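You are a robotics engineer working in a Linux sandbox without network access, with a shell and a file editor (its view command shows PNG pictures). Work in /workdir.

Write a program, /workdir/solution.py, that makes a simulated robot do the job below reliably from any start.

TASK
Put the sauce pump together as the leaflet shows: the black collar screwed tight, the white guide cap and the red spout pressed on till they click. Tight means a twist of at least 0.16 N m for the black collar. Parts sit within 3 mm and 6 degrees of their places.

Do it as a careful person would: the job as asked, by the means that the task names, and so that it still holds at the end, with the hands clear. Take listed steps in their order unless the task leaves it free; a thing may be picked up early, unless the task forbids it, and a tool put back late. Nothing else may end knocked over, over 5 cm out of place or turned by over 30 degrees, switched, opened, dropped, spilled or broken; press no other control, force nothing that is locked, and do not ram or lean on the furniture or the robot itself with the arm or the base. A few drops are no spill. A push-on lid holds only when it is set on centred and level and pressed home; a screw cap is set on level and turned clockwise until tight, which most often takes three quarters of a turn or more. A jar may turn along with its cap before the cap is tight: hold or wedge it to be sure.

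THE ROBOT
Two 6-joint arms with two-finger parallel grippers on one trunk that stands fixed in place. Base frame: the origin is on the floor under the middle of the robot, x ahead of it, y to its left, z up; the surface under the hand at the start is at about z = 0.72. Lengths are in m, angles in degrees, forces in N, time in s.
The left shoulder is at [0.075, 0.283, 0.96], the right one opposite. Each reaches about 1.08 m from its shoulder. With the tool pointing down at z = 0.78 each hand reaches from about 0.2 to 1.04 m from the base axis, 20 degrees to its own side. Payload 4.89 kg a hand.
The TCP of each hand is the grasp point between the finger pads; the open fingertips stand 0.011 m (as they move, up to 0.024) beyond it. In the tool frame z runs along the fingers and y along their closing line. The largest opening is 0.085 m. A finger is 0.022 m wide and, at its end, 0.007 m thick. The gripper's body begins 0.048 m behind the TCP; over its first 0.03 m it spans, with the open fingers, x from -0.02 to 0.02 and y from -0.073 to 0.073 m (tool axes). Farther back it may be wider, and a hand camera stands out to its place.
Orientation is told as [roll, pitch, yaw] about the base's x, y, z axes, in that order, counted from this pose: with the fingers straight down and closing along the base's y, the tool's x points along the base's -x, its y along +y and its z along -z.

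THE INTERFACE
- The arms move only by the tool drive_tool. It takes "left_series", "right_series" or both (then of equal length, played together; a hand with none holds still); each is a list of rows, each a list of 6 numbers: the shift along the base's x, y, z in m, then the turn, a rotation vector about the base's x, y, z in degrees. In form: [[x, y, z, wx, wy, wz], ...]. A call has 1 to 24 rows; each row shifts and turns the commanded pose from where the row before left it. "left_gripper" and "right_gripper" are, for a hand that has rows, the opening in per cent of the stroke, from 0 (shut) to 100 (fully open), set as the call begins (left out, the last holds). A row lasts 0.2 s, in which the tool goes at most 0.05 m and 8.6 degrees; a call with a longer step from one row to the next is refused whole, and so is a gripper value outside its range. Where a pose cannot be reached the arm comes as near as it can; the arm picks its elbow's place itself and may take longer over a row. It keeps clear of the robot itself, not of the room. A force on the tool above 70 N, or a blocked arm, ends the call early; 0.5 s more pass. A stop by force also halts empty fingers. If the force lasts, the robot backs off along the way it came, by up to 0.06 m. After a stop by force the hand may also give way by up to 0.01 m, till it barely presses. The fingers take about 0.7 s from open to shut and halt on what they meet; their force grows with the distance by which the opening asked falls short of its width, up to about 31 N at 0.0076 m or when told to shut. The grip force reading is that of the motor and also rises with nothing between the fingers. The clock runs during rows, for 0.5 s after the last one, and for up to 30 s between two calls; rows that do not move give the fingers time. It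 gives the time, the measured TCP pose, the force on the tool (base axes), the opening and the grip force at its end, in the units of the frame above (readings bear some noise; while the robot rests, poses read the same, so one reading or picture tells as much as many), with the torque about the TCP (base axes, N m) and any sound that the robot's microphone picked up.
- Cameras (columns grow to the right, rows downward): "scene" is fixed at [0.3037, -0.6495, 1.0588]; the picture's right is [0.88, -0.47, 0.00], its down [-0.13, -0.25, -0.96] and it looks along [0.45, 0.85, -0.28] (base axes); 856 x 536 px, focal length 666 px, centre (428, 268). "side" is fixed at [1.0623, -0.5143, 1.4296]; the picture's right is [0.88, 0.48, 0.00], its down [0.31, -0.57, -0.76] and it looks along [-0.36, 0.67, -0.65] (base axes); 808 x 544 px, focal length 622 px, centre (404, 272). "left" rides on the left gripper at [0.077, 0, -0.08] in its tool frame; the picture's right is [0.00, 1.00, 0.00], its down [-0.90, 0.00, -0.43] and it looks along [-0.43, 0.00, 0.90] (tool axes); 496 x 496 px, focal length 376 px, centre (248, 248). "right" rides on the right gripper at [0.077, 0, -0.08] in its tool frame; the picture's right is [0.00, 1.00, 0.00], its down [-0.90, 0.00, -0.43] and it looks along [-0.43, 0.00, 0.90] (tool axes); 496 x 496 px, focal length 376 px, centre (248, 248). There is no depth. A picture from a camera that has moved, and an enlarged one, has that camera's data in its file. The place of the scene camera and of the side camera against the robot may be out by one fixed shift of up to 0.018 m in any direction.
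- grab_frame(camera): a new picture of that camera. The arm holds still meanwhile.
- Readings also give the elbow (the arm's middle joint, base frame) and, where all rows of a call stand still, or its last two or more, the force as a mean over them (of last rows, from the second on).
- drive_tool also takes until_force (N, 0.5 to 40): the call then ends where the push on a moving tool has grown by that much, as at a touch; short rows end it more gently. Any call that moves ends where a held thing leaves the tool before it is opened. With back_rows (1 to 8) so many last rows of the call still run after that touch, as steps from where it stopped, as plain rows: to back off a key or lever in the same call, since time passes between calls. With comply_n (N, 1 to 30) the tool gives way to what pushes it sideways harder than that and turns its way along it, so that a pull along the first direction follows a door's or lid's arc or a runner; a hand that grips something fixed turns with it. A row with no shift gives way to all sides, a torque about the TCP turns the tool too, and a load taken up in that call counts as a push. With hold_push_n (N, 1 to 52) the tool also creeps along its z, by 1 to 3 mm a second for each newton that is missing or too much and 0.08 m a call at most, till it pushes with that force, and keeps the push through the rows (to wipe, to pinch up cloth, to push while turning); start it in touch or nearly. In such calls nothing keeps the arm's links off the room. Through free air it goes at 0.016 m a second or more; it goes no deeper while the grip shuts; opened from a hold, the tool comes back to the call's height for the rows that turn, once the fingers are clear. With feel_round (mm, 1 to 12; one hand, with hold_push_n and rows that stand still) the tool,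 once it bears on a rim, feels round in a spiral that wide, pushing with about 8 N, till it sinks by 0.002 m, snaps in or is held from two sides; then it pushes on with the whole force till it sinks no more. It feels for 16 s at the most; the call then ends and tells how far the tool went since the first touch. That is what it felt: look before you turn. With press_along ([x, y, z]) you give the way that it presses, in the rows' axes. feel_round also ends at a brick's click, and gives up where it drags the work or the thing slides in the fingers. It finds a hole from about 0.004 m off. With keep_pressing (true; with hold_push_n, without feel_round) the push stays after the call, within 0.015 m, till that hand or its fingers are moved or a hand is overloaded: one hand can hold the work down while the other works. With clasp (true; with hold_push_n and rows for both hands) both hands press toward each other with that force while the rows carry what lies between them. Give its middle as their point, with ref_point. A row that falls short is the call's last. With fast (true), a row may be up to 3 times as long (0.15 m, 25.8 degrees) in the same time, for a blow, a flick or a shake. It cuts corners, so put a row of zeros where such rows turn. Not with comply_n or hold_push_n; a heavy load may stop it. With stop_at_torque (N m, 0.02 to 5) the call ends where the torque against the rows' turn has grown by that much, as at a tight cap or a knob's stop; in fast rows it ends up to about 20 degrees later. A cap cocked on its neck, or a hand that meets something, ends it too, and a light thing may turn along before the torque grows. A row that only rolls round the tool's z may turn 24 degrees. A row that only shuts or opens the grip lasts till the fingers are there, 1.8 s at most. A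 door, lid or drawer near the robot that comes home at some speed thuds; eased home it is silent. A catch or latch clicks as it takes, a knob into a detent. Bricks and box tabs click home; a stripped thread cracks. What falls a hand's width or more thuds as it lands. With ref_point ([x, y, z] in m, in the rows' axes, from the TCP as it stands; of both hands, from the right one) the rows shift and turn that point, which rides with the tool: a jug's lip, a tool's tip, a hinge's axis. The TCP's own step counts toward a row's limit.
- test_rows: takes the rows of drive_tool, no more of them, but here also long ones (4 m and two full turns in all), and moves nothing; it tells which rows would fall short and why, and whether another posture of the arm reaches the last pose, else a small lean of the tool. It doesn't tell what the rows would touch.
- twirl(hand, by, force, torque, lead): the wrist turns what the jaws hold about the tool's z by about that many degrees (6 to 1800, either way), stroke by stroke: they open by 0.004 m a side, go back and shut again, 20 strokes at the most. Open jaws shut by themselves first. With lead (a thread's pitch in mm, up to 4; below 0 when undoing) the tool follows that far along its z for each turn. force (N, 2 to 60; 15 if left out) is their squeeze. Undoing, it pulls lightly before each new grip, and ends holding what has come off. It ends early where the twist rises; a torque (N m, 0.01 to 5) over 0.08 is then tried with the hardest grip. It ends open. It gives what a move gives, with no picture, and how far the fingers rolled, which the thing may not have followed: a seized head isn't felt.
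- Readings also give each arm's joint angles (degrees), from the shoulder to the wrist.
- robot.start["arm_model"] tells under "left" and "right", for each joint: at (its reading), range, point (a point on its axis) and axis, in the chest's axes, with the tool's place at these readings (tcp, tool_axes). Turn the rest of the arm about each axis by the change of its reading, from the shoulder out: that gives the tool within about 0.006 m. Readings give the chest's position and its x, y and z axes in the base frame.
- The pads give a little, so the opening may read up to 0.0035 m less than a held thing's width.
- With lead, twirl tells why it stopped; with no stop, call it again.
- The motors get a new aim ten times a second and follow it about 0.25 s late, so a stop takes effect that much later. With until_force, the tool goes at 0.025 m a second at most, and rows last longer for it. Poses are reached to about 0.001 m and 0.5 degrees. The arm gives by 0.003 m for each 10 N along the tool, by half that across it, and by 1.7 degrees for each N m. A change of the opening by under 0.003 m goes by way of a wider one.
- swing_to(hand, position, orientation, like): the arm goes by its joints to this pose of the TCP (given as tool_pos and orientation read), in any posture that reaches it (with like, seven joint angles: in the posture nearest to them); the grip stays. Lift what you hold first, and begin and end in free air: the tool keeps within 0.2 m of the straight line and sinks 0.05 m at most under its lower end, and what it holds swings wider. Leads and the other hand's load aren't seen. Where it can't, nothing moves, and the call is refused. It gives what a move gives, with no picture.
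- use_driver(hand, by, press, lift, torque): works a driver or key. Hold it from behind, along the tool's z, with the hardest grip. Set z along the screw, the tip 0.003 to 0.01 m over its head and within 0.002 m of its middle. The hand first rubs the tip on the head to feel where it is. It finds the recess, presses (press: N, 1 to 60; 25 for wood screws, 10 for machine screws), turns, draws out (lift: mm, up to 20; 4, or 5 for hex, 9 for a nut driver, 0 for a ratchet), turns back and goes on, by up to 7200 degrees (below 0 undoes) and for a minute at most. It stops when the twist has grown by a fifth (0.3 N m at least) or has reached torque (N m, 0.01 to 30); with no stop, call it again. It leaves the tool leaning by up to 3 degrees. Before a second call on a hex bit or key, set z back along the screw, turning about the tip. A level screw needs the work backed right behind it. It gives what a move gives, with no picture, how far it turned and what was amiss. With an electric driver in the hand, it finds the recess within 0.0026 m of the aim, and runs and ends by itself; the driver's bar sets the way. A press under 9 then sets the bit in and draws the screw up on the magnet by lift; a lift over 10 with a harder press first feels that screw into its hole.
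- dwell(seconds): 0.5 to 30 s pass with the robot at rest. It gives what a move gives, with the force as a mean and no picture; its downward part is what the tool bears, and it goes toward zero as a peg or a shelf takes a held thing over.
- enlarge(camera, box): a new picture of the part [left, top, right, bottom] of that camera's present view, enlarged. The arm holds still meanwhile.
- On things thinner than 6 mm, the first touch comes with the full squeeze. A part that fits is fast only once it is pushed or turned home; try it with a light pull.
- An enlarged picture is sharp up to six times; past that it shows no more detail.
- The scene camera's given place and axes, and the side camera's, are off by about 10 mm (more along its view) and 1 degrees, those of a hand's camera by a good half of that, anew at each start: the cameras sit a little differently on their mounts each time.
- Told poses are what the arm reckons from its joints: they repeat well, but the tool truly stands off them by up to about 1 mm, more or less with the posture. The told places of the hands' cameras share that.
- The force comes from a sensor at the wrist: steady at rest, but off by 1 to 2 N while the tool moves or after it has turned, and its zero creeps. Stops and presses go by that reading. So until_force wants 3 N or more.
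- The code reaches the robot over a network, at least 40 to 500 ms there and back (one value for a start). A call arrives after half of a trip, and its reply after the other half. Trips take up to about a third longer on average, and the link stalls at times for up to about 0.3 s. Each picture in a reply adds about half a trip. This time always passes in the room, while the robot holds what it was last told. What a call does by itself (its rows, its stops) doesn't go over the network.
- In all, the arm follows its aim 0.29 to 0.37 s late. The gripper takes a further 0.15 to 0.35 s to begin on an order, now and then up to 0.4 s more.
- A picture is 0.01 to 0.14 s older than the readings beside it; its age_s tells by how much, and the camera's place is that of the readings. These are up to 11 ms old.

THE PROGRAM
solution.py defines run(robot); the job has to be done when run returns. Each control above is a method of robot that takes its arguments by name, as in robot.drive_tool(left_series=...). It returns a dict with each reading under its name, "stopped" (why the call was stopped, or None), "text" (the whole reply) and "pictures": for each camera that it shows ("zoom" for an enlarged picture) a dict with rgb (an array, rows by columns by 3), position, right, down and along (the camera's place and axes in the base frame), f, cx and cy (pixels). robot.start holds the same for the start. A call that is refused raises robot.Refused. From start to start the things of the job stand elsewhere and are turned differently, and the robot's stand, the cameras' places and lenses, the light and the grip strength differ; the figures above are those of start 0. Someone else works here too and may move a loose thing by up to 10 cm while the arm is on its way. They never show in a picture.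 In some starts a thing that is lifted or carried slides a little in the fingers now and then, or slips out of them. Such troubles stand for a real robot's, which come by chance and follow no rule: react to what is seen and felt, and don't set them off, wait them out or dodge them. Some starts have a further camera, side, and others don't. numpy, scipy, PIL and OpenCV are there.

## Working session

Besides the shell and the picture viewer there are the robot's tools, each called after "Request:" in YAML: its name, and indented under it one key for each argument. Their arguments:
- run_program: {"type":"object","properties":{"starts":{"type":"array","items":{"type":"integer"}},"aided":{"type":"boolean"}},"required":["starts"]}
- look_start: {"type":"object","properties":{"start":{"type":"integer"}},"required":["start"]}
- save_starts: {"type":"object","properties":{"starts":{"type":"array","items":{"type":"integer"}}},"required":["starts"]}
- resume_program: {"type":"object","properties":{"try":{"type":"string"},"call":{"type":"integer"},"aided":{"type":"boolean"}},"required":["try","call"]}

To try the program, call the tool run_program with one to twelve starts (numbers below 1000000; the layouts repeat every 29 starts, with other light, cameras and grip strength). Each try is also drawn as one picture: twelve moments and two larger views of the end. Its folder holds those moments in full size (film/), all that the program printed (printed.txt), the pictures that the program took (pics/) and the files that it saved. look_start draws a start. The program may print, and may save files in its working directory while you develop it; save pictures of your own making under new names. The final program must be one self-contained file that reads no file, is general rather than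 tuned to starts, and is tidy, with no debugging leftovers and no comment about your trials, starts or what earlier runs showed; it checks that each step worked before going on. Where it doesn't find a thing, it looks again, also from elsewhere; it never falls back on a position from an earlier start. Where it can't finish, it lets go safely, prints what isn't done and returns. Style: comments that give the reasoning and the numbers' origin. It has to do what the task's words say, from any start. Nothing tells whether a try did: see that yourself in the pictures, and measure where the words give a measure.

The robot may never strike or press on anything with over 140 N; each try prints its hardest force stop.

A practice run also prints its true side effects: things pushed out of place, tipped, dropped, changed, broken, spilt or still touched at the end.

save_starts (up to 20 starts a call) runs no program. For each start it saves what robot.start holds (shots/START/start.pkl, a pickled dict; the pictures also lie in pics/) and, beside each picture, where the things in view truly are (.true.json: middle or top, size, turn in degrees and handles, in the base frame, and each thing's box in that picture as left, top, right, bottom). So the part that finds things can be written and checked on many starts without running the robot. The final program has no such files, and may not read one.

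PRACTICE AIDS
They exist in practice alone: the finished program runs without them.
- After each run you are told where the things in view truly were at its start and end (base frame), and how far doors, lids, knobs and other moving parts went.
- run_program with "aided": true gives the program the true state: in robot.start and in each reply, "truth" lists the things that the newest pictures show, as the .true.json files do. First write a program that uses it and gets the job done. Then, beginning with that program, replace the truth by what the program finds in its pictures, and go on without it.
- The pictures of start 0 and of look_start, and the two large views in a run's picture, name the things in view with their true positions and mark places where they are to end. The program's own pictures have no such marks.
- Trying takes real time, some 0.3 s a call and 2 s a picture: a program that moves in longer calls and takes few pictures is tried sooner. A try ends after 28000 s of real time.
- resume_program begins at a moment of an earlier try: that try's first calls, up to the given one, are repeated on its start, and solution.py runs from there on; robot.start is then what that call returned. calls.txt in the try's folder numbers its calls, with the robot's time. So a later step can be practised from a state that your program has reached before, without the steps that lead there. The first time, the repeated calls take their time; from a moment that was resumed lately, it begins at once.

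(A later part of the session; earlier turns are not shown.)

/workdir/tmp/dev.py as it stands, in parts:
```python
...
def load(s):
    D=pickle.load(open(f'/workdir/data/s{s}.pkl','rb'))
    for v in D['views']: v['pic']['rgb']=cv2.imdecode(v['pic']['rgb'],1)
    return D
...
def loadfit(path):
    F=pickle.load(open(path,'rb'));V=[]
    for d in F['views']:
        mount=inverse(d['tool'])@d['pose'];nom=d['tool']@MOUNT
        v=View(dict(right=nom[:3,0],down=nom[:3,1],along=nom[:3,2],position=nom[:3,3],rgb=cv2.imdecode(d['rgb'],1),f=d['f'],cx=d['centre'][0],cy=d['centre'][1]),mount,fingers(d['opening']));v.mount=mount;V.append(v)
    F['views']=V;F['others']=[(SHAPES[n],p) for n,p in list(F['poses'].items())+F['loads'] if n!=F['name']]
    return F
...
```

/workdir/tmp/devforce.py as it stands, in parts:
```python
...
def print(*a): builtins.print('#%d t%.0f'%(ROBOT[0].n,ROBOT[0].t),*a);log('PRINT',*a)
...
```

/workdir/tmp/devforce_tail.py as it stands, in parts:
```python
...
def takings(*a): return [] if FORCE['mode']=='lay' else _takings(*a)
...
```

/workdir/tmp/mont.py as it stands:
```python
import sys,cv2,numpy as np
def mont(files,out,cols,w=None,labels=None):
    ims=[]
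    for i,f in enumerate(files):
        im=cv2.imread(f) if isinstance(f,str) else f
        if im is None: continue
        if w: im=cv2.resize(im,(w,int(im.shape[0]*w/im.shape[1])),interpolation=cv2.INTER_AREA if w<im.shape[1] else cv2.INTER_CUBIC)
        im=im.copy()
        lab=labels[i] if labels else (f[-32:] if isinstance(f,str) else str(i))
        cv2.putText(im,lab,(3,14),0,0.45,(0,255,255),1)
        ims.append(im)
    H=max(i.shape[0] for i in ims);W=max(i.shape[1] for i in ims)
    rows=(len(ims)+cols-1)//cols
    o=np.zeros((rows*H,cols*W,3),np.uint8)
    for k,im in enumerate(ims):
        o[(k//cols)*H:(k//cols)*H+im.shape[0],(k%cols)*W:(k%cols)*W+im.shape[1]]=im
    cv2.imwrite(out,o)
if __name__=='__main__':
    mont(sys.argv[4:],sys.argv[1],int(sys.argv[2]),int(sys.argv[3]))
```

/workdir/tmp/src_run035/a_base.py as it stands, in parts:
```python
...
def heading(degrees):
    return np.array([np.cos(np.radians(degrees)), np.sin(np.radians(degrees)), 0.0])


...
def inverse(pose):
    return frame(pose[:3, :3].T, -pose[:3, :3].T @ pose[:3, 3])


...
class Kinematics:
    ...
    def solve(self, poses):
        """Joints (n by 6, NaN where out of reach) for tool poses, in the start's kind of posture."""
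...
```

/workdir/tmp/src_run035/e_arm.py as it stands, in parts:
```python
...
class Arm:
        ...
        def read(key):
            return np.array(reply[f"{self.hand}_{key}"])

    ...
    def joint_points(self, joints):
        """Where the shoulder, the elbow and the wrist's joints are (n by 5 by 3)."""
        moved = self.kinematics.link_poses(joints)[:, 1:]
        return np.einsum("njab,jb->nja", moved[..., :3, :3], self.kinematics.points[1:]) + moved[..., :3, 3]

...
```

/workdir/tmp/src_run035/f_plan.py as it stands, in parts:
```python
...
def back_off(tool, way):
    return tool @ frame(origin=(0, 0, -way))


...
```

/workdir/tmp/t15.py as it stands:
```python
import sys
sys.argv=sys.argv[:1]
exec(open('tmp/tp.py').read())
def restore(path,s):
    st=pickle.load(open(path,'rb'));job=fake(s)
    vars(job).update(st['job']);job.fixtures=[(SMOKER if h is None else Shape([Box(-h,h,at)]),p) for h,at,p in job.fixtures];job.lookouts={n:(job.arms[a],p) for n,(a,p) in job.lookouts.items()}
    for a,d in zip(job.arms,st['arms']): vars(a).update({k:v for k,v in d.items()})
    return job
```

```bash
cd /workdir && sed -n '/DROPPED spout/,$p' runs/036_start97/log.txt | grep -v "drive . [0-9]* {'._gripper': 100.0}" | cut -c1-230 | head -120
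```

```text
#461 t1218 DROPPED spout lower 3 37 from [0.69 0.12 0.95]
#461 t1218 PRINT spout: the spout was let fall
#462 t1220     drive l 1 {'left_gripper': 63.9} [0.6845, 0.1231, 0.9863] F [-0.2, 0.4, -0.5] T [-0.08, -0.01, 0.04] o 0.0543 
#463 t1221     drive l 1  [0.6845, 0.1235, 0.9994] F [-0.7, 0.0, -0.4] T [0.0, -0.09, -0.02] o 0.0543 
#464 t1224     drive l 10 {'left_gripper': 100.0} [0.4983, 0.3261, 1.1198] F [-0.7, 0.1, -0.6] T [0.02, -0.11, -0.01] o 0.0853 
#466 t1227     drive l 9 {'left_gripper': 100.0} [0.638, 0.1261, 1.0998] F [-1.0, 0.7, 0.2] T [-0.13, -0.12, 0.01] o 0.0853 
#468 t1231     drive l 10 {'left_gripper': 100.0} [0.7791, 0.3858, 1.1003] F [-1.3, -0.1, 0.9] T [0.0, -0.2, -0.01] o 0.0853 
#470 t1236     drive l 19 {'left_gripper': 100.0} [0.9191, 0.4261, 1.0797] F [-4.2, 1.5, 4.5] T [-0.4, -0.1, -0.1] o 0.0853 
#472 t1242     drive l 24 {'left_gripper': 100.0} [0.9201, 0.2519, 1.0802] F [-2.9, 1.8, -0.6] T [-0.19, -0.39, -0.09] o 0.0853 
#473 t1246     drive l 19 {'left_gripper': 100.0} [0.8991, 0.125, 1.0799] F [-0.1, 1.2, -4.3] T [-0.05, -0.37, -0.09] o 0.0853 
#475 t1252     drive l 22  [0.4198, 0.4193, 1.0993] F [-0.9, 0.8, 0.0] T [-0.11, -0.13, 0.01] o 0.0853 
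#476 t1255     drive r 13 {'right_gripper': 100.0} [0.379, -0.0346, 1.1203] F [-0.8, -0.5, 0.9] T [0.11, -0.11, 0.03] o 0.0853 
#478 t1258     drive r 9 {'right_gripper': 100.0} [0.4797, -0.2546, 1.1] F [-0.6, -1.0, 1.1] T [0.15, -0.09, -0.02] o 0.0853 
#480 t1262     drive r 10 {'right_gripper': 100.0} [0.7596, -0.215, 1.0999] F [-1.1, -1.4, 0.6] T [0.2, -0.13, 0.01] o 0.0853 
#482 t1267     drive r 22 {'right_gripper': 100.0} [0.6808, -0.1143, 1.0998] F [-4.4, 2.6, -1.5] T [-0.42, -0.55, -0.09] o 0.0853 
#483 t1267 SURVEY 20s {'parts board': [0, 1, 0], 'lid board': [0, 1, 0], 'pot': [0, 0, 0], 'lid': [0, 0, 0], 'barrel': [0, 1, -1], 'collar': [0, 0, 0], 'ball': [0, 1, 0], 'spring': [1, 0, -1], 'piston': [1, 1, -1], 'cap': [0, 1, -
#483 t1267 LANDED spout ([0.787, 0.233, 0.738], 'tilt', 151, 'seen at', 483, 'rel pot', [0.148, -0.018, 0.018]) found ([0.786, 0.233, 0.737], 180)
#484 t1292     drive r 24  [0.4412, -0.4114, 1.106] F [-0.8, -1.3, 0.5] T [0.19, -0.08, 0.01] o 0.0853 
#485 t1293     drive r 3  [0.421, -0.4203, 1.1003] F [-0.8, -1.4, 1.2] T [0.22, -0.08, 0.02] o 0.0853 
#486 t1296     drive l 13 {'left_gripper': 100.0} [0.6842, 0.1233, 0.9987] F [-0.5, 0.5, -0.1] T [-0.06, -0.06, 0.04] o 0.0853 
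#487 t1296 FIT f107 check spout share 0.11 moved [ 0.1  0.1 -0.1  0.6 -0.2 -0.8] at [685.1 124.3 907.2] ERR [-72.4 -69.8 183.2] tilt 1 true 151 yaw 16.9 0.5s
#487 t1296 FIT f108 check spout share 0.39 moved [-14.2  -3.3 -19.4  -0.    3.7  -5.4] at [670.8 120.9 895.9] ERR [-82.8 -75.5 169.4] tilt 4 true 151 yaw 12.4 0.5s
#487 t1296 CHECK spout False
#488 t1301     drive l 9 {'left_gripper': 100.0} [0.7461, 0.2389, 0.878] F [-1.9, 0.8, -2.3] T [-0.03, -0.4, 0.0] o 0.0853 
#490 t1304     drive l 9 {'left_gripper': 100.0} [0.8234, 0.2191, 0.8782] F [-0.4, -0.9, -2.9] T [0.22, -0.04, -0.04] o 0.0853 
#491 t1304 FIT f109 inspect spout share 0.51 moved [ 1.4  1.1  2.  -0.1  4.2 -0.6] at [758.7 272.9 752.6] ERR [-0.7  0.1 -0.8] tilt 176 true 151 yaw -0.3 0.6s
#491 t1304 FIT f110 inspect spout share 0.43 moved [ 1.2  2.  -3.4  3.5 -3.3 -0.7] at [758.5 273.7 720.7] ERR [-0.7  0.1 -4.5] tilt 5 true 151 yaw -0.4 0.5s
#491 t1304 FIT f111 inspect spout share 0.54 moved [ 0.9  0.3  0.4 -1.6  2.8  0.1] at [759.5 273.2 753. ] ERR [-0.5 -0.  -0.6] tilt 173 true 151 yaw -0.3 0.5s
#491 t1304 FIT f112 inspect spout share 0.54 moved [ 0.1  0.   0.  -0.2  0.3  0. ] at [759.6 273.2 753. ] ERR [-0.5 -0.  -0.6] tilt 172 true 151 yaw -0.3 0.5s
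#491 t1304 FORCE spout push
#491 t1304 PUSH spout ('left', array([0.71, 0.29, 0.76]), array([-0.  , -0.5 , -0.87]), array([ 0.12, -0.07,  0.  ])) from [0.79 0.23 0.74]
#492 t1316     drive l 15 {'left_gripper': 0.0} [0.7154, 0.2867, 0.815] F [-0.4, 0.5, -0.5] T [-0.02, -0.05, 0.05] o 0.0 
#493 t1319     drive l 12 {'until_force': 5} [0.7153, 0.2863, 0.7554] F [-0.9, 0.3, 0.6] T [0.01, -0.08, 0.06] o 0.0 
#494 t1323     drive l 24 {'until_force': 6} [0.7644, 0.258, 0.7568] F [0.5, -1.6, 2.0] T [-0.01, 0.03, 0.01] o 0.0 {'stopped': 'the tool changed by as much as was asked'}
#495 t1324     drive l 4  [0.7638, 0.2581, 0.8147] F [0.3, 0.5, -1.2] T [-0.15, 0.03, -0.02] o 0.0 
#495 t1324 PRINT spout: the spout had to be pushed out of a corner
#496 t1326     drive l 1 {'left_gripper': 9.4} [0.7637, 0.2581, 0.8154] F [0.6, 0.9, -0.9] T [-0.17, 0.08, -0.04] o 0.0081 
#497 t1329     drive l 13  [0.7637, 0.2579, 1.001] F [0.0, 0.1, -0.2] T [-0.03, 0.0, 0.0] o 0.0081 
#498 t1332     drive l 9 {'left_gripper': 100.0} [0.5586, 0.3706, 1.121] F [0.8, -1.4, -0.1] T [0.2, 0.07, -0.04] o 0.0853 
#500 t1335     drive l 9 {'left_gripper': 100.0} [0.6987, 0.1709, 1.1011] F [-1.0, -0.7, -0.1] T [0.03, -0.17, 0.01] o 0.0853 
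#502 t1338     drive l 10 {'left_gripper': 100.0} [0.8384, 0.4309, 1.1] F [-0.1, -1.0, 0.8] T [0.07, -0.06, -0.01] o 0.0848 
#504 t1342     drive l 19 {'left_gripper': 100.0} [0.9785, 0.4708, 1.0806] F [-3.3, -0.1, 4.6] T [-0.27, 0.0, -0.01] o 0.0853 
#506 t1348     drive l 24 {'left_gripper': 100.0} [0.9794, 0.2967, 1.0814] F [-1.6, 0.9, 0.4] T [-0.13, -0.18, -0.06] o 0.0853 
#507 t1353     drive l 19 {'left_gripper': 100.0} [0.9586, 0.1704, 1.0806] F [1.5, -0.6, -4.5] T [0.1, -0.22, -0.01] o 0.0853 
#509 t1358     drive l 22  [0.4202, 0.4193, 1.0999] F [-0.4, -1.0, 0.3] T [0.09, -0.09, 0.01] o 0.0853 
#510 t1362     drive r 14 {'right_gripper': 100.0} [0.4387, 0.0109, 1.1185] F [-1.2, -0.3, 1.0] T [0.08, -0.17, 0.05] o 0.0853 
#512 t1365     drive r 9 {'right_gripper': 100.0} [0.5393, -0.2098, 1.099] F [-0.9, -0.9, 1.6] T [0.18, -0.13, 0.0] o 0.0853 
#514 t1368     drive r 10 {'right_gripper': 100.0} [0.8188, -0.1688, 1.0999] F [-1.7, -1.2, 1.1] T [0.19, -0.21, 0.01] o 0.0853 
#516 t1374     drive r 22 {'right_gripper': 100.0} [0.7375, -0.0702, 1.0999] F [-4.8, 2.6, -0.8] T [-0.41, -0.58, -0.11] o 0.0853 
#517 t1374 SURVEY 13s {'parts board': [0, 1, 0], 'lid board': [0, 2, 0], 'pot': [0, 1, 0], 'lid': [0, 0, 0], 'barrel': [0, 1, -1], 'collar': [0, 0, 0], 'ball': [0, 1, 0], 'spring': [1, 0, -1], 'piston': [1, 1, -1], 'cap': [0, 1, -
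#517 t1374 LANDED spout ([0.814, 0.196, 0.738], 'tilt', 126, 'seen at', 517, 'rel pot', [0.134, -0.062, 0.018]) found ([0.813, 0.195, 0.736], 179)
#518 t1392     drive r 24  [0.462, -0.4066, 1.1151] F [-1.9, -0.4, 1.1] T [0.05, -0.22, 0.02] o 0.0853 
#519 t1394     drive r 4  [0.4196, -0.421, 1.1001] F [-1.3, -0.8, 1.4] T [0.13, -0.17, 0.01] o 0.0853 
#520 t1397     drive l 13 {'left_gripper': 100.0} [0.6849, 0.1237, 0.9992] F [0.2, -1.6, -0.2] T [0.17, 0.0, -0.07] o 0.0853 
#521 t1397 FIT f113 check spout share 0.09 moved [ 0.4  0.1  0.1  0.4  0.  -0. ] at [685.7 124.4 907.4] ERR [-99.3 -32.1 183.2] tilt 0 true 126 yaw 24.8 0.6s
#521 t1397 FIT f114 check spout share 0.37 moved [-14.3  -3.5 -19.3  -0.2   3.9  -5.3] at [671.  120.8 896. ] ERR [-109.7  -38.5  169.3] tilt 4 true 126 yaw 19.6 0.6s
#521 t1397 CHECK spout False
#522 t1403     drive l 15 {'left_gripper': 100.0} [0.7764, 0.2105, 0.8758] F [-2.3, -0.1, 3.2] T [-0.13, -0.18, 0.04] o 0.0853 
#524 t1406     drive l 8 {'left_gripper': 100.0} [0.816, 0.1981, 0.8816] F [-2.7, -0.3, 4.9] T [-0.2, -0.33, -0.01] o 0.0853 
#525 t1406 FIT f115 inspect spout share 0.42 moved [0.4 0.1 2.6 2.3 3.  0.1] at [797.8 241.3 752. ] ERR [-1.3 -0.4 -2.6] tilt 175 true 126 yaw -10.1 0.6s
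#525 t1406 FIT f116 inspect spout share 0.46 moved [-1.6  1.7  3.3  5.3  0.7  0.7] at [795.3 243.1 726.1] ERR [-1.9 -0.2 -3.5] tilt 6 true 126 yaw -9.4 0.5s
#525 t1406 FIT f117 inspect spout share 0.46 moved [ 0.   0.1  0.8  0.6  0.9 -0.2] at [795.3 243.1 726.9] ERR [-1.9 -0.2 -3.5] tilt 7 true 126 yaw -9.6 0.6s
#526 t1411     drive l 3 {'left_gripper': 63.5} [0.7981, 0.235, 0.8166] F [-1.5, -0.1, 3.8] T [-0.22, -0.21, -0.04] o 0.0541 
#527 t1411 FIT f118 pick spout share 0.24 moved [-0.4  0.6  0.3  0.  -0.   0.1] at [794.9 243.6 726.4] ERR [-2.2  0.4 -3.2] tilt 6 true 126 yaw -9.3 0.4s
#527 t1411 PRINT spout: the spout is not where it was expected
#528 t1413     drive l 1 {'left_gripper': 73.1} [0.7983, 0.2347, 0.8169] F [-1.5, -0.1, 3.2] T [-0.22, -0.2, -0.02] o 0.0619 
#529 t1416     drive l 13  [0.7982, 0.2342, 0.9997] F [-1.4, -0.1, 3.6] T [-0.24, -0.19, -0.04] o 0.0619 
#530 t1422     drive l 23 {'left_gripper': 100.0} [0.4842, 0.3781, 1.12] F [-0.1, -2.0, -0.5] T [0.25, -0.07, -0.06] o 0.0848 
#532 t1425     drive l 9 {'left_gripper': 100.0} [0.6247, 0.1773, 1.0998] F [-0.6, -1.0, 0.4] T [0.06, -0.1, -0.01] o 0.0848 
#534 t1428     drive l 10 {'left_gripper': 100.0} [0.7645, 0.4384, 1.1001] F [0.0, -1.3, -0.2] T [0.11, -0.02, -0.02] o 0.0848 
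#536 t1433     drive l 19 {'left_gripper': 100.0} [0.905, 0.4787, 1.0803] F [-2.6, -0.5, 5.2] T [-0.24, 0.13, 0.04] o 0.0853 
#538 t1439     drive l 24 {'left_gripper': 100.0} [0.907, 0.3102, 1.0805] F [-2.5, 0.7, -0.8] T [-0.12, -0.39, -0.03] o 0.0848 
#539 t1443     drive l 20 {'left_gripper': 100.0} [0.885, 0.1782, 1.0798] F [1.6, -0.8, -4.2] T [0.16, -0.2, 0.01] o 0.0848 
#541 t1449     drive l 22  [0.4207, 0.4199, 1.0993] F [-0.1, -0.8, -0.1] T [0.07, -0.05, 0.01] o 0.0848 
#542 t1452     drive r 14 {'right_gripper': 100.0} [0.3639, 0.0177, 1.1202] F [-1.8, -0.5, 0.7] T [0.12, -0.27, 0.05] o 0.0853 
#544 t1455     drive r 9 {'right_gripper': 100.0} [0.4644, -0.2024, 1.0997] F [-0.8, -0.6, 0.9] T [0.12, -0.12, 0.01] o 0.0853 
#546 t1458     drive r 10 {'right_gripper': 100.0} [0.7452, -0.1621, 1.0995] F [-1.5, -1.4, 1.0] T [0.22, -0.19, 0.02] o 0.0853 
#548 t1464     drive r 22 {'right_gripper': 100.0} [0.6639, -0.0613, 1.0992] F [-4.8, 2.4, -0.9] T [-0.38, -0.58, -0.12] o 0.0853 
#549 t1464 SURVEY 9s {'parts board': [-1, 1, 0], 'lid board': [0, 1, 0], 'pot': [-1, 1, 0], 'lid': [0, 1, 0], 'barrel': [0, 2, -1], 'collar': [0, 1, 0], 'ball': [0, 2, 0], 'spring': [1, 1, -1], 'piston': [1, 2, -1], 'cap': [0, 2, 
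#549 t1464 LANDED spout ([0.814, 0.196, 0.738], 'tilt', 126, 'seen at', 549, 'rel pot', [0.134, -0.062, 0.018]) found ([0.813, 0.197, 0.734], 6)
#550 t1478     drive r 24  [0.4477, -0.4066, 1.1077] F [-1.7, -0.9, 0.5] T [0.13, -0.21, 0.02] o 0.0853 
#551 t1479     drive r 4  [0.4193, -0.4199, 1.0998] F [-1.4, -1.4, 0.9] T [0.23, -0.19, 0.01] o 0.0853 
#552 t1484     drive l 13 {'left_gripper': 99.8} [0.6836, 0.1255, 0.9992] F [0.3, -1.2, 0.7] T [0.13, 0.0, -0.06] o 0.0848 
#553 t1484 FIT f119 check spout share 0.13 moved [-0.1 -0.  -0.1  0.1 -0.1  0.5] at [684.6 124.6 907.2] ERR [-100.7  -31.8  182.8] tilt 0 true 126 yaw 25.0 0.5s
#553 t1484 FIT f120 check spout share 0.33 moved [-13.5  -3.5  -9.7   0.2   0.1  -1.6] at [671.1 121.1 905.6] ERR [-112.6  -36.4  181.2] tilt 0 true 126 yaw 23.0 0.6s
#553 t1484 CHECK spout False
#554 t1489     drive l 12 {'left_gripper': 100.0} [0.7751, 0.2028, 0.8751] F [-0.5, -0.6, -2.7] T [0.1, -0.25, 0.0] o 0.0853 
#556 t1492     drive l 8 {'left_gripper': 100.0} [0.8152, 0.1932, 0.8799] F [0.6, -1.1, -3.9] T [0.25, -0.01, -0.02] o 0.0853 
#557 t1492 FIT f121 inspect spout share 0.48 moved [-0.2 -0.7  0.7 -0.4  1.2 -0. ] at [795.7 242.7 726.8] ERR [-1.4 -0.5 -2.9] tilt 6 true 126 yaw -9.6 0.6s
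#557 t1492 FIT f122 inspect spout share 0.55 moved [-1.2 -3.2  4.9  3.  -6.1 -0.7] at [795.7 237.5 757.4] ERR [-1.  -2.2  0.3] tilt 170 true 126 yaw -9.4 0.5s
#557 t1492 FIT f123 inspect spout share 0.55 moved [-0.  -0.1  0.6  0.5 -0.1 -0.1] at [795.7 237.5 758. ] ERR [-1.  -2.2  0.5] tilt 170 true 126 yaw -9.4 0.5s
#558 t1500     drive l 17 {'left_gripper': 63.5} [0.7912, 0.2264, 0.8291] F [-0.8, -0.6, 0.9] T [0.0, -0.16, -0.02] o 0.0541 
#559 t1500 FIT f124 pick spout share 0.52 moved [-0.8  1.1 -0.  -0.  -0.   0.3] at [794.9 238.6 757.4] ERR [-1.6 -1.1  0.2] tilt 170 true 126 yaw -9.1 0.3s
#560 t1501     drive l 1  [0.7911, 0.2298, 0.8146] F [-0.2, -0.8, 0.7] T [0.0, -0.04, -0.02] o 0.0541 
#561 t1504     drive l 10 {'until_force': 5} [0.7948, 0.2368, 0.7701] F [-0.3, -0.4, -1.0] T [0.09, -0.06, 0.02] o 0.0541 
#562 t1506     drive l 1 {'left_gripper': 35.3} [0.7947, 0.237, 0.7719] F [-1.1, 0.8, 3.7] T [-0.09, -0.13, -0.04] o 0.0372 
#563 t1508     drive l 3  [0.7948, 0.2368, 0.7895] F [-0.2, 0.3, -1.5] T [-0.01, -0.05, 0.0] o 0.0312 
#563 t1508 PRINT spout: the spout slipped out of the fingers
#564 t1510     drive l 1 {'left_gripper': 46.1} [0.7948, 0.2366, 0.7905] F [-0.2, -0.1, -1.1] T [0.03, -0.05, -0.01] o 0.0387 
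#565 t1513     drive l 15  [0.7946, 0.2365, 1.0] F [-0.6, 0.1, -1.7] T [0.01, -0.1, -0.02] o 0.0387 
#566 t1517     drive l 10 {'left_gripper': 100.0} [0.5333, 0.3226, 1.1186] F [0.8, -0.2, -1.4] T [0.08, 0.14, 0.0] o 0.0853 
#568 t1521     drive l 9 {'left_gripper': 100.0} [0.6735, 0.1225, 1.0994] F [-0.4, 0.3, -0.9] T [-0.06, -0.05, 0.01] o 0.0853 
#570 t1524     drive l 10 {'left_gripper': 100.0} [0.8139, 0.3833, 1.1004] F [0.3, -0.2, -1.0] T [0.04, 0.06, 0.01] o 0.0853 
#572 t1529     drive l 19 {'left_gripper': 100.0} [0.9545, 0.4239, 1.0799] F [-2.0, 0.7, 3.6] T [-0.3, 0.1, -0.05] o 0.0853 
#574 t1535     drive l 24 {'left_gripper': 100.0} [0.9561, 0.2509, 1.0807] F [-1.2, 2.2, -2.0] T [-0.25, -0.32, -0.15] o 0.0853 
#575 t1539     drive l 19 {'left_gripper': 100.0} [0.9341, 0.1231, 1.08] F [1.9, 0.3, -5.0] T [0.05, -0.19, -0.07] o 0.0853 
#577 t1545     drive l 22  [0.4199, 0.4212, 1.1001] F [0.1, -0.8, -0.4] T [0.13, 0.02, -0.01] o 0.0853 
#578 t1548     drive r 12 {'right_gripper': 100.0} [0.4135, -0.0372, 1.1201] F [-1.5, -0.3, 0.8] T [0.1, -0.24, 0.06] o 0.0853 
#580 t1551     drive r 9 {'right_gripper': 100.0} [0.5135, -0.2579, 1.0995] F [-1.1, -0.9, 1.0] T [0.16, -0.18, 0.03] o 0.0853 
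#582 t1554     drive r 10 {'right_gripper': 100.0} [0.7938, -0.2175, 1.1004] F [-1.8, -1.2, 1.0] T [0.18, -0.24, 0.0] o 0.0853 
#584 t1559     drive r 22 {'right_gripper': 100.0} [0.7145, -0.1177, 1.0997] F [-4.9, 2.2, -0.5] T [-0.36, -0.59, -0.09] o 0.0853 
#585 t1559 SURVEY 11s {'parts board': [0, 1, 0], 'lid board': [0, 1, 0], 'pot': [0, 0, 0], 'lid': [0, 0, 0], 'barrel': [0, 1, -1], 'collar': [0, 0, 0], 'ball': [0, 1, 0], 'spring': [1, 0, -1], 'piston': [1, 1, -1], 'cap': [0, 1, -
#585 t1559 LANDED spout ([0.824, 0.202, 0.737], 'tilt', 132, 'seen at', 585, 'rel pot', [0.145, -0.066, 0.017]) found ([0.824, 0.203, 0.737], 88)
#586 t1575     drive r 24  [0.4394, -0.4149, 1.1078] F [-1.8, -0.6, 0.8] T [0.12, -0.21, 0.02] o 0.0853 
#587 t1577     drive r 3  [0.4201, -0.4207, 1.1007] F [-1.5, -1.0, 1.0] T [0.18, -0.19, 0.02] o 0.0853 
#588 t1580     drive l 14 {'left_gripper': 100.0} [0.6847, 0.1247, 0.9985] F [0.6, -0.8, -0.6] T [0.12, 0.14, -0.02] o 0.0853 
#589 t1580 FIT f125 check spout share 0.09 moved [ 0.1 -0.  -0.3  0.1 -0.2  0.5] at [685.4 124.  907. ] ERR [-110.   -38.2  183.6] tilt 0 true 132 yaw 11.3 0.5s
#589 t1580 FIT f126 check spout share 0.40 moved [-14.5  -3.  -19.3  -0.4   3.8  -7.5] at [670.8 121.1 896. ] ERR [-118.5  -45.5  170.1] tilt 4 true 132 yaw 3.3 0.6s
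#589 t1580 CHECK spout False
#590 t1585     drive l 9 {'left_gripper': 100.0} [0.7847, 0.2111, 0.8779] F [0.1, 0.3, -2.2] T [0.03, -0.06, 0.01] o 0.0853 
```

```bash
cd /workdir && sed -n '/^#590 /,/^#620 /p' runs/036_start97/log.txt | cut -c1-230; f=$(grep -o "FIT f[0-9]* measure_load spout" runs/036_start97/log.txt | tail -14 | head -3| awk '{print "runs/036_start97/"$2"_spout.jpg"}'); echo $f; python3 tmp/mont.py tmp/m.jpg 3 400 $f runs/036_start97/f125_spout.jpg runs/036_start97/f126_spout.jpg runs/036_start97/film/11*
```

```text
#590 t1585     drive l 9 {'left_gripper': 100.0} [0.7847, 0.2111, 0.8779] F [0.1, 0.3, -2.2] T [0.03, -0.06, 0.01] o 0.0853 
#592 t1589     drive l 16 {'left_gripper': 100.0} [0.7869, 0.218, 0.8779] F [-1.5, 0.6, 2.0] T [-0.16, -0.09, 0.0] o 0.0853 
#593 t1589 FIT f127 inspect spout share 0.52 moved [ 0.2 -0.3  0.7  3.3 -5.2 -1.4] at [806.  249.3 744. ] ERR [-0.6  0.1 -0.2] tilt 94 true 132 yaw -7.2 0.6s
#593 t1589 FIT f128 inspect spout share 0.49 moved [-3.7 -2.7 -2.6  2.6 -4.7 -0.3] at [780.7 231.  741.5] ERR [-3.3 -2.  -0.5] tilt 86 true 132 yaw -6.3 0.6s
#593 t1589 FIT f129 inspect spout share 0.51 moved [-0.  -0.1  0.1  0.4 -0.7 -0.1] at [806.  249.2 744.2] ERR [-0.6  0.1 -0.2] tilt 95 true 132 yaw -7.2 0.5s
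#594 t1602     drive l 11 {'left_gripper': 63.5} [0.8361, 0.2811, 0.8073] F [-2.1, 2.2, 2.3] T [-0.14, -0.26, 0.33] o 0.0543 
#595 t1602 FIT f130 pick spout share 0.56 moved [ 1.8  1.4 -0.6 -0.   0.2 -1.4] at [807.8 250.6 743.4] ERR [ 0.   1.  -0.8] tilt 94 true 132 yaw -8.6 0.4s
#596 t1604     drive l 1  [0.8319, 0.2752, 0.7949] F [-2.2, 1.6, 2.4] T [-0.11, -0.27, 0.28] o 0.0543 
#597 t1606     drive l 10 {'until_force': 5} [0.8099, 0.2556, 0.7605] F [0.2, -0.1, 0.1] T [0.03, 0.02, -0.01] o 0.0543 
#598 t1608     drive l 1 {'left_gripper': 35.3} [0.8099, 0.2555, 0.7604] F [0.2, 0.2, 0.0] T [0.0, 0.02, 0.01] o 0.038 
#599 t1610     drive l 3  [0.81, 0.2553, 0.7807] F [0.1, 0.0, -1.0] T [-0.03, 0.04, -0.02] o 0.038 
#600 t1616     drive l 11  [0.7398, 0.05, 1.0701] F [-1.0, 0.3, -2.3] T [-0.22, -0.02, 0.14] o 0.038 
#601 t1616 FIT f131 measure_load spout share 0.50 moved [-0.4  0.2 -1.7  0.3 -1.   0.6] at [ 739.9   39.4 1054.3] ERR [-0.3 -1.5 -1.7] tilt 82 true 116 yaw 15.0 0.2s
#602 t1616 FIT f132 measure_load spout share 0.73 moved [  1.9   5.7   2.7  13.9 -11.4  -1. ] at [ 742.3   44.9 1058.7] ERR [-0.6  1.1 -1.6] tilt 99 true 116 yaw 10.3 0.2s
#602 t1616 PRINT spout: the spout has slid in the fingers
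#603 t1620     drive l 1  [0.7399, 0.0501, 1.0699] F [-0.7, 1.3, -2.2] T [-0.29, 0.0, 0.14] o 0.038 
#604 t1620 FIT f133 measure_load spout share 0.72 moved [-0.3  0.2  0.2  0.1 -0.2  0.3] at [ 742.1   45.2 1058.7] ERR [-0.7  1.5 -1.6] tilt 99 true 116 yaw 10.4 0.2s
#605 t1625     drive r 20 {'right_gripper': 63.5} [0.6772, -0.036, 1.0431] F [-0.7, -6.2, 1.2] T [-0.25, 0.19, 0.4] o 0.0543 
#606 t1626     drive r 1  [0.6988, -0.0095, 1.0487] F [-1.3, -6.5, 1.2] T [-0.26, 0.19, 0.37] o 0.0543 
#607 t1629     drive r 10 {'until_force': 5} [0.7272, 0.0255, 1.055] F [-0.2, 0.2, 0.0] T [0.0, 0.02, -0.04] o 0.0543 
#608 t1630     drive r 1 {'right_gripper': 35.3} [0.7264, 0.0257, 1.056] F [-2.1, 1.3, 2.5] T [0.01, -0.03, 0.13] o 0.0421 
#609 t1631     drive r 1 {'right_gripper': 63.9} [0.7266, 0.0255, 1.0556] F [0.4, 0.3, 0.4] T [-0.03, 0.07, 0.02] o 0.0543 
#610 t1632     drive r 2  [0.6892, -0.0199, 1.0469] F [0.2, 0.7, 0.0] T [0.02, 0.03, -0.04] o 0.0543 
#610 t1632 PRINT spout: the fingers missed the spout
#611 t1637     drive r 20  [0.4191, -0.4198, 1.1003] F [0.2, 5.5, -0.2] T [-0.76, -0.01, 0.09] o 0.0543 
#612 t1641     drive l 1  [0.7398, 0.0503, 1.0701] F [-0.5, 0.6, -1.0] T [-0.08, 0.0, 0.09] o 0.038 
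#613 t1641 FIT f134 measure_load spout share 0.71 moved [ 0.1 -0.3 -0.2  0.  -0.2  0. ] at [ 742.1   45.1 1058.7] ERR [-0.7  1.4 -1.6] tilt 99 true 116 yaw 10.4 0.3s
#614 t1646     drive r 20 {'right_gripper': 63.5} [0.677, -0.0354, 1.0432] F [0.7, 0.3, 0.0] T [0.01, 0.0, 0.08] o 0.0543 
#615 t1648     drive r 1  [0.6983, -0.0089, 1.048] F [0.3, 0.5, -0.3] T [0.03, 0.0, 0.0] o 0.0543 
#616 t1650     drive r 10 {'until_force': 5} [0.7264, 0.0262, 1.0544] F [0.2, -0.3, 0.0] T [-0.02, -0.02, 0.06] o 0.0543 
#617 t1652     drive r 1 {'right_gripper': 35.3} [0.7255, 0.0259, 1.0555] F [-2.5, -0.3, 3.1] T [0.09, 0.01, -0.07] o 0.0421 
#618 t1653     drive r 1 {'right_gripper': 63.9} [0.7267, 0.0264, 1.0556] F [0.1, -0.3, 0.1] T [-0.02, 0.01, 0.02] o 0.0543 
#619 t1654     drive r 2  [0.6894, -0.0191, 1.0469] F [0.6, 0.1, 0.0] T [0.02, 0.0, 0.06] o 0.0543 
#619 t1654 PRINT spout: the fingers missed the spout
#620 t1659     drive r 20  [0.4195, -0.42, 1.1005] F [-0.3, 5.3, 0.1] T [-0.72, -0.1, 0.1] o 0.0543 
runs/036_start97/f104_spout.jpg runs/036_start97/f131_spout.jpg runs/036_start97/f132_spout.jpg
```

View /workdir/tmp/m.jpg

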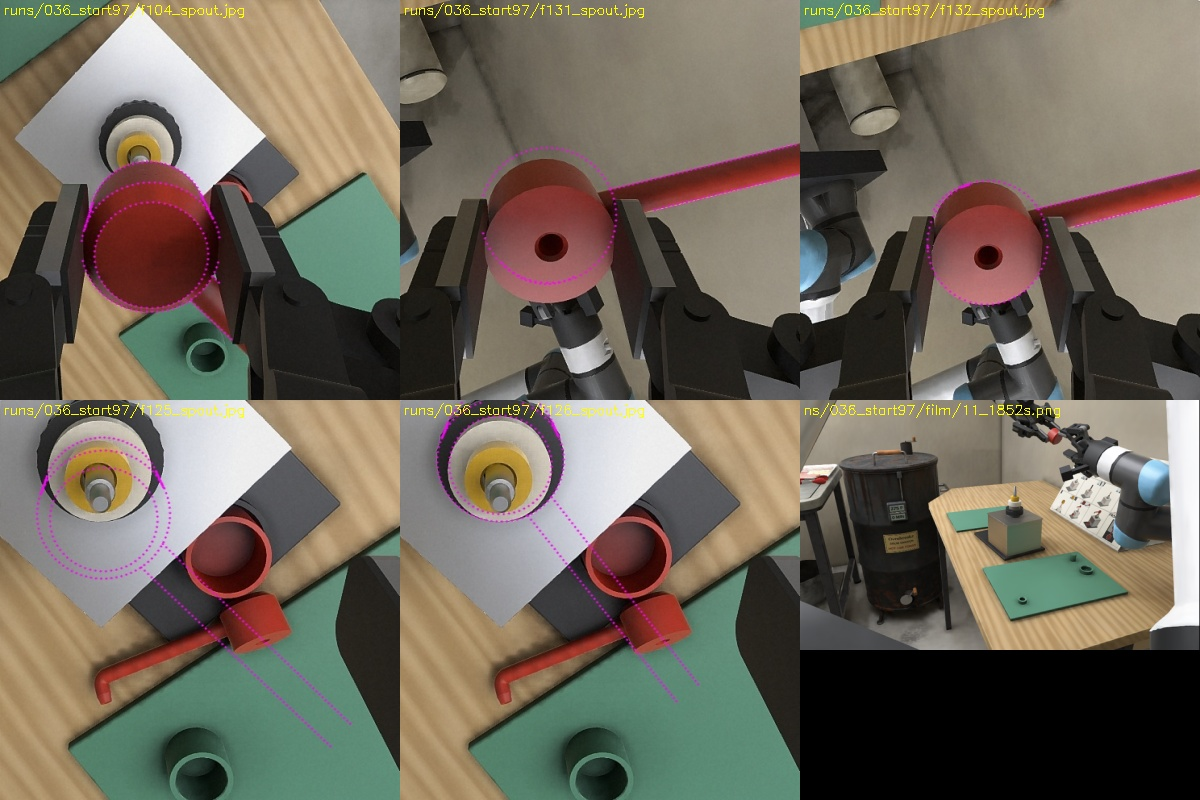

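```bash
cd /workdir && ls shots/6/pics; ls runs/036_start93/pics | tail -5; ls -d runs/*start35 runs/*start64 runs/*start6 2>/dev/null; python3 tmp/mont.py tmp/m.jpg 2 760 shots/6/pics/*scene.png shots/6/pics/*side.png runs/036_start93/film/11* $(ls -d runs/*start35 | head -1)/film/00*
```

```text
000_left.json
000_left.png
000_left.true.json
000_right.json
000_right.png
000_right.true.json
000_scene.json
000_scene.png
000_scene.true.json
000_side.json
000_side.png
000_side.true.json
606_zoom.png
613_zoom.json
613_zoom.png
620_zoom.json
620_zoom.png
runs/007_start6
runs/019_start6
runs/022_start6
runs/024_start35
runs/034_start64
```

View /workdir/tmp/m.jpg

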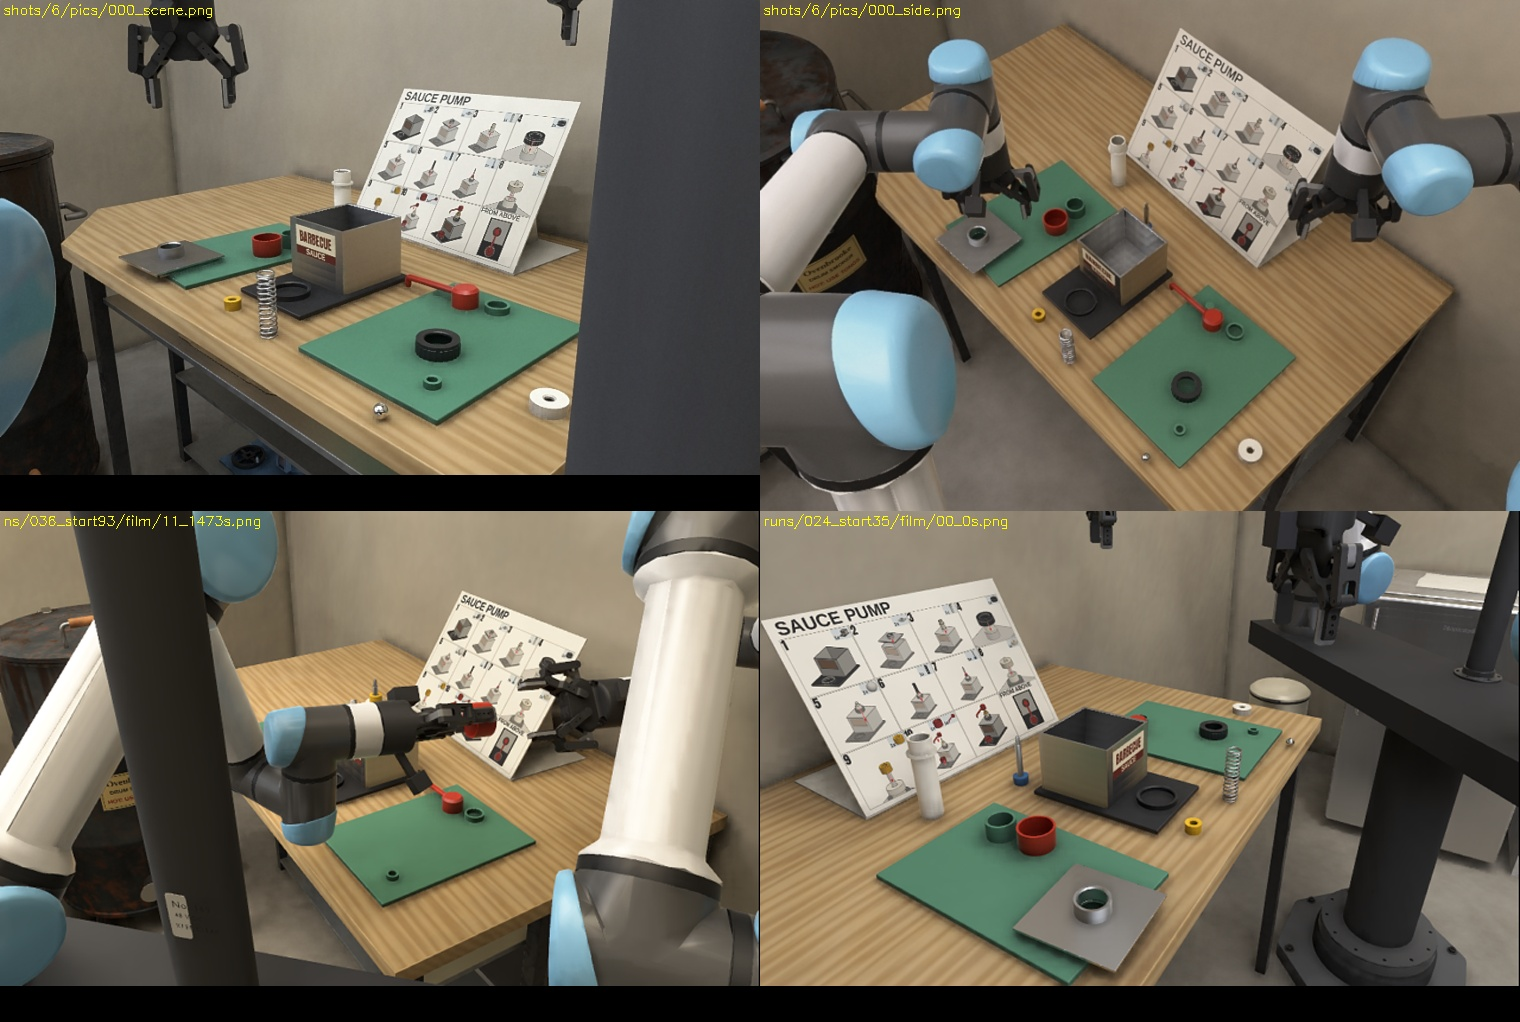

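```bash
cd /workdir && export OMP_NUM_THREADS=1 OPENBLAS_NUM_THREADS=1; cat > tmp/t71.py <<'EOF'
exec(open('tmp/t15.py').read())
np.set_printoptions(precision=3)
job=restore('runs/036_start93/state_cup453.pkl',6)
F=loadfit('runs/036_start93/f093.pkl');give=F['views'][0].tool;held=inverse(give)@F['pose'];r=job.arms[1]
wall=job.fixtures[1];print('wall',wall[0].solids[0].at[0,3]-.5)
for t in takings('cup',held):
    take=back_off(give@t,.08);q=r.kinematics.solve(take)
    if np.isfinite(q).all():
        P=r.joint_points(q)[0];print(take[:3,3],q.round(0),P@heading(-45),P[2])
k=r.kinematics;print(k.points,k.axes,k.home)
EOF
python3 tmp/t71.py; python3 - <<'EOF'
import json,glob
for f in glob.glob('/workdir/shots/6/pics/000_s*.true.json'):
    d=json.load(open(f))
    for t in (d if isinstance(d,list) else d.get('things',d)): print({k:t[k] for k in t if k in('name','centre','size','yaw','top')})
    break
EOF
```

```text
wall 0.9008540392316617
[ 0.554 -0.185  0.963] [[ -9.  44.  79.  28.  43. 123.]] [0.259 0.577 0.841 0.767 0.661] [ 0.676 -0.514  1.045]
[ 0.554 -0.185  0.963] [[ -9.  44.  79.  28.  43. -57.]] [0.259 0.577 0.841 0.767 0.661] [ 0.676 -0.514  1.045]
[ 0.556 -0.188  0.962] [[-10.  45.  79.  28.  43. 123.]] [0.259 0.579 0.845 0.771 0.665] [ 0.677 -0.517  1.045]
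[ 0.556 -0.188  0.962] [[-10.  45.  79.  28.  43. -57.]] [0.259 0.579 0.845 0.771 0.665] [ 0.677 -0.517  1.045]
[ 0.558 -0.19   0.962] [[-10.  45.  79.  28.  43. 123.]] [0.26  0.58  0.847 0.773 0.667] [ 0.678 -0.519  1.045]
[ 0.558 -0.19   0.962] [[-10.  45.  79.  28.  43. -57.]] [0.26  0.58  0.847 0.773 0.667] [ 0.678 -0.519  1.045]
[[ 0.06  -0.42   0.96 ]
 [ 0.038 -0.284  0.96 ]
 [ 0.108 -0.405  1.382]
 [ 0.491 -0.342  1.327]
 [ 0.471 -0.217  1.327]
 [ 0.569 -0.201  1.227]] [[ 0.     0.     1.   ]
 [-0.161  0.987  0.   ]
 [-0.161  0.987  0.   ]
 [ 0.161 -0.987  0.   ]
 [-0.987 -0.161  0.   ]
 [-0.    -0.    -1.   ]] [ 9.28  6.73 91.33 98.05 90.01  9.29]
{'name': 'sauce pot', 'centre': [0.721, 0.141, 0.772], 'size': [0.144, 0.216, 0.105], 'yaw': -135.0}
{'name': 'square pot lid', 'centre': [0.815, 0.408, 0.742], 'size': [0.124, 0.124, 0.029], 'yaw': -133.0}
{'name': 'pump barrel', 'centre': [0.996, 0.134, 0.783], 'size': [0.041, 0.041, 0.126], 'yaw': 57.0}
{'name': 'drip cup', 'centre': [0.859, 0.256, 0.743], 'size': [0.051, 0.051, 0.03], 'yaw': -110.0}
{'name': 'valve ball', 'centre': [0.373, 0.059, 0.728], 'size': [0.016, 0.016, 0.016], 'yaw': -172.0}
{'name': 'return spring', 'centre': [0.557, 0.202, 0.762], 'size': [0.024, 0.023, 0.085], 'yaw': -101.0}
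{'name': 'blue piston', 'centre': [0.863, 0.071, 0.761], 'size': [0.025, 0.025, 0.083], 'yaw': 45.0}
{'name': 'yellow portion ring', 'centre': [0.643, 0.267, 0.727], 'size': [0.024, 0.023, 0.014], 'yaw': -4.0}
{'name': 'black collar', 'centre': [0.498, -0.008, 0.737], 'size': [0.054, 0.054, 0.018], 'yaw': 132.0}
{'name': 'white guide cap', 'centre': [0.389, -0.113, 0.726], 'size': [0.039, 0.039, 0.013], 'yaw': 146.0}
{'name': 'red spout', 'centre': [0.669, -0.024, 0.74], 'size': [0.038, 0.136, 0.027], 'yaw': 134.0}
{'name': 'pot lid board', 'centre': [0.882, 0.31, 0.736], 'size': [0.2, 0.3, 0.033], 'yaw': -138.0}
{'name': 'take-away box right side', 'centre': [0.703, 0.29, 0.611]}
{'name': 'pump parts board', 'centre': [0.541, -0.025, 0.734], 'size': [0.22, 0.3, 0.028], 'yaw': -135.0}
{'name': 'take-away box right back ear', 'centre': [0.621, 0.208, 0.611]}
{'name': 'take-away box right front ear', 'centre': [0.784, 0.371, 0.611]}
```

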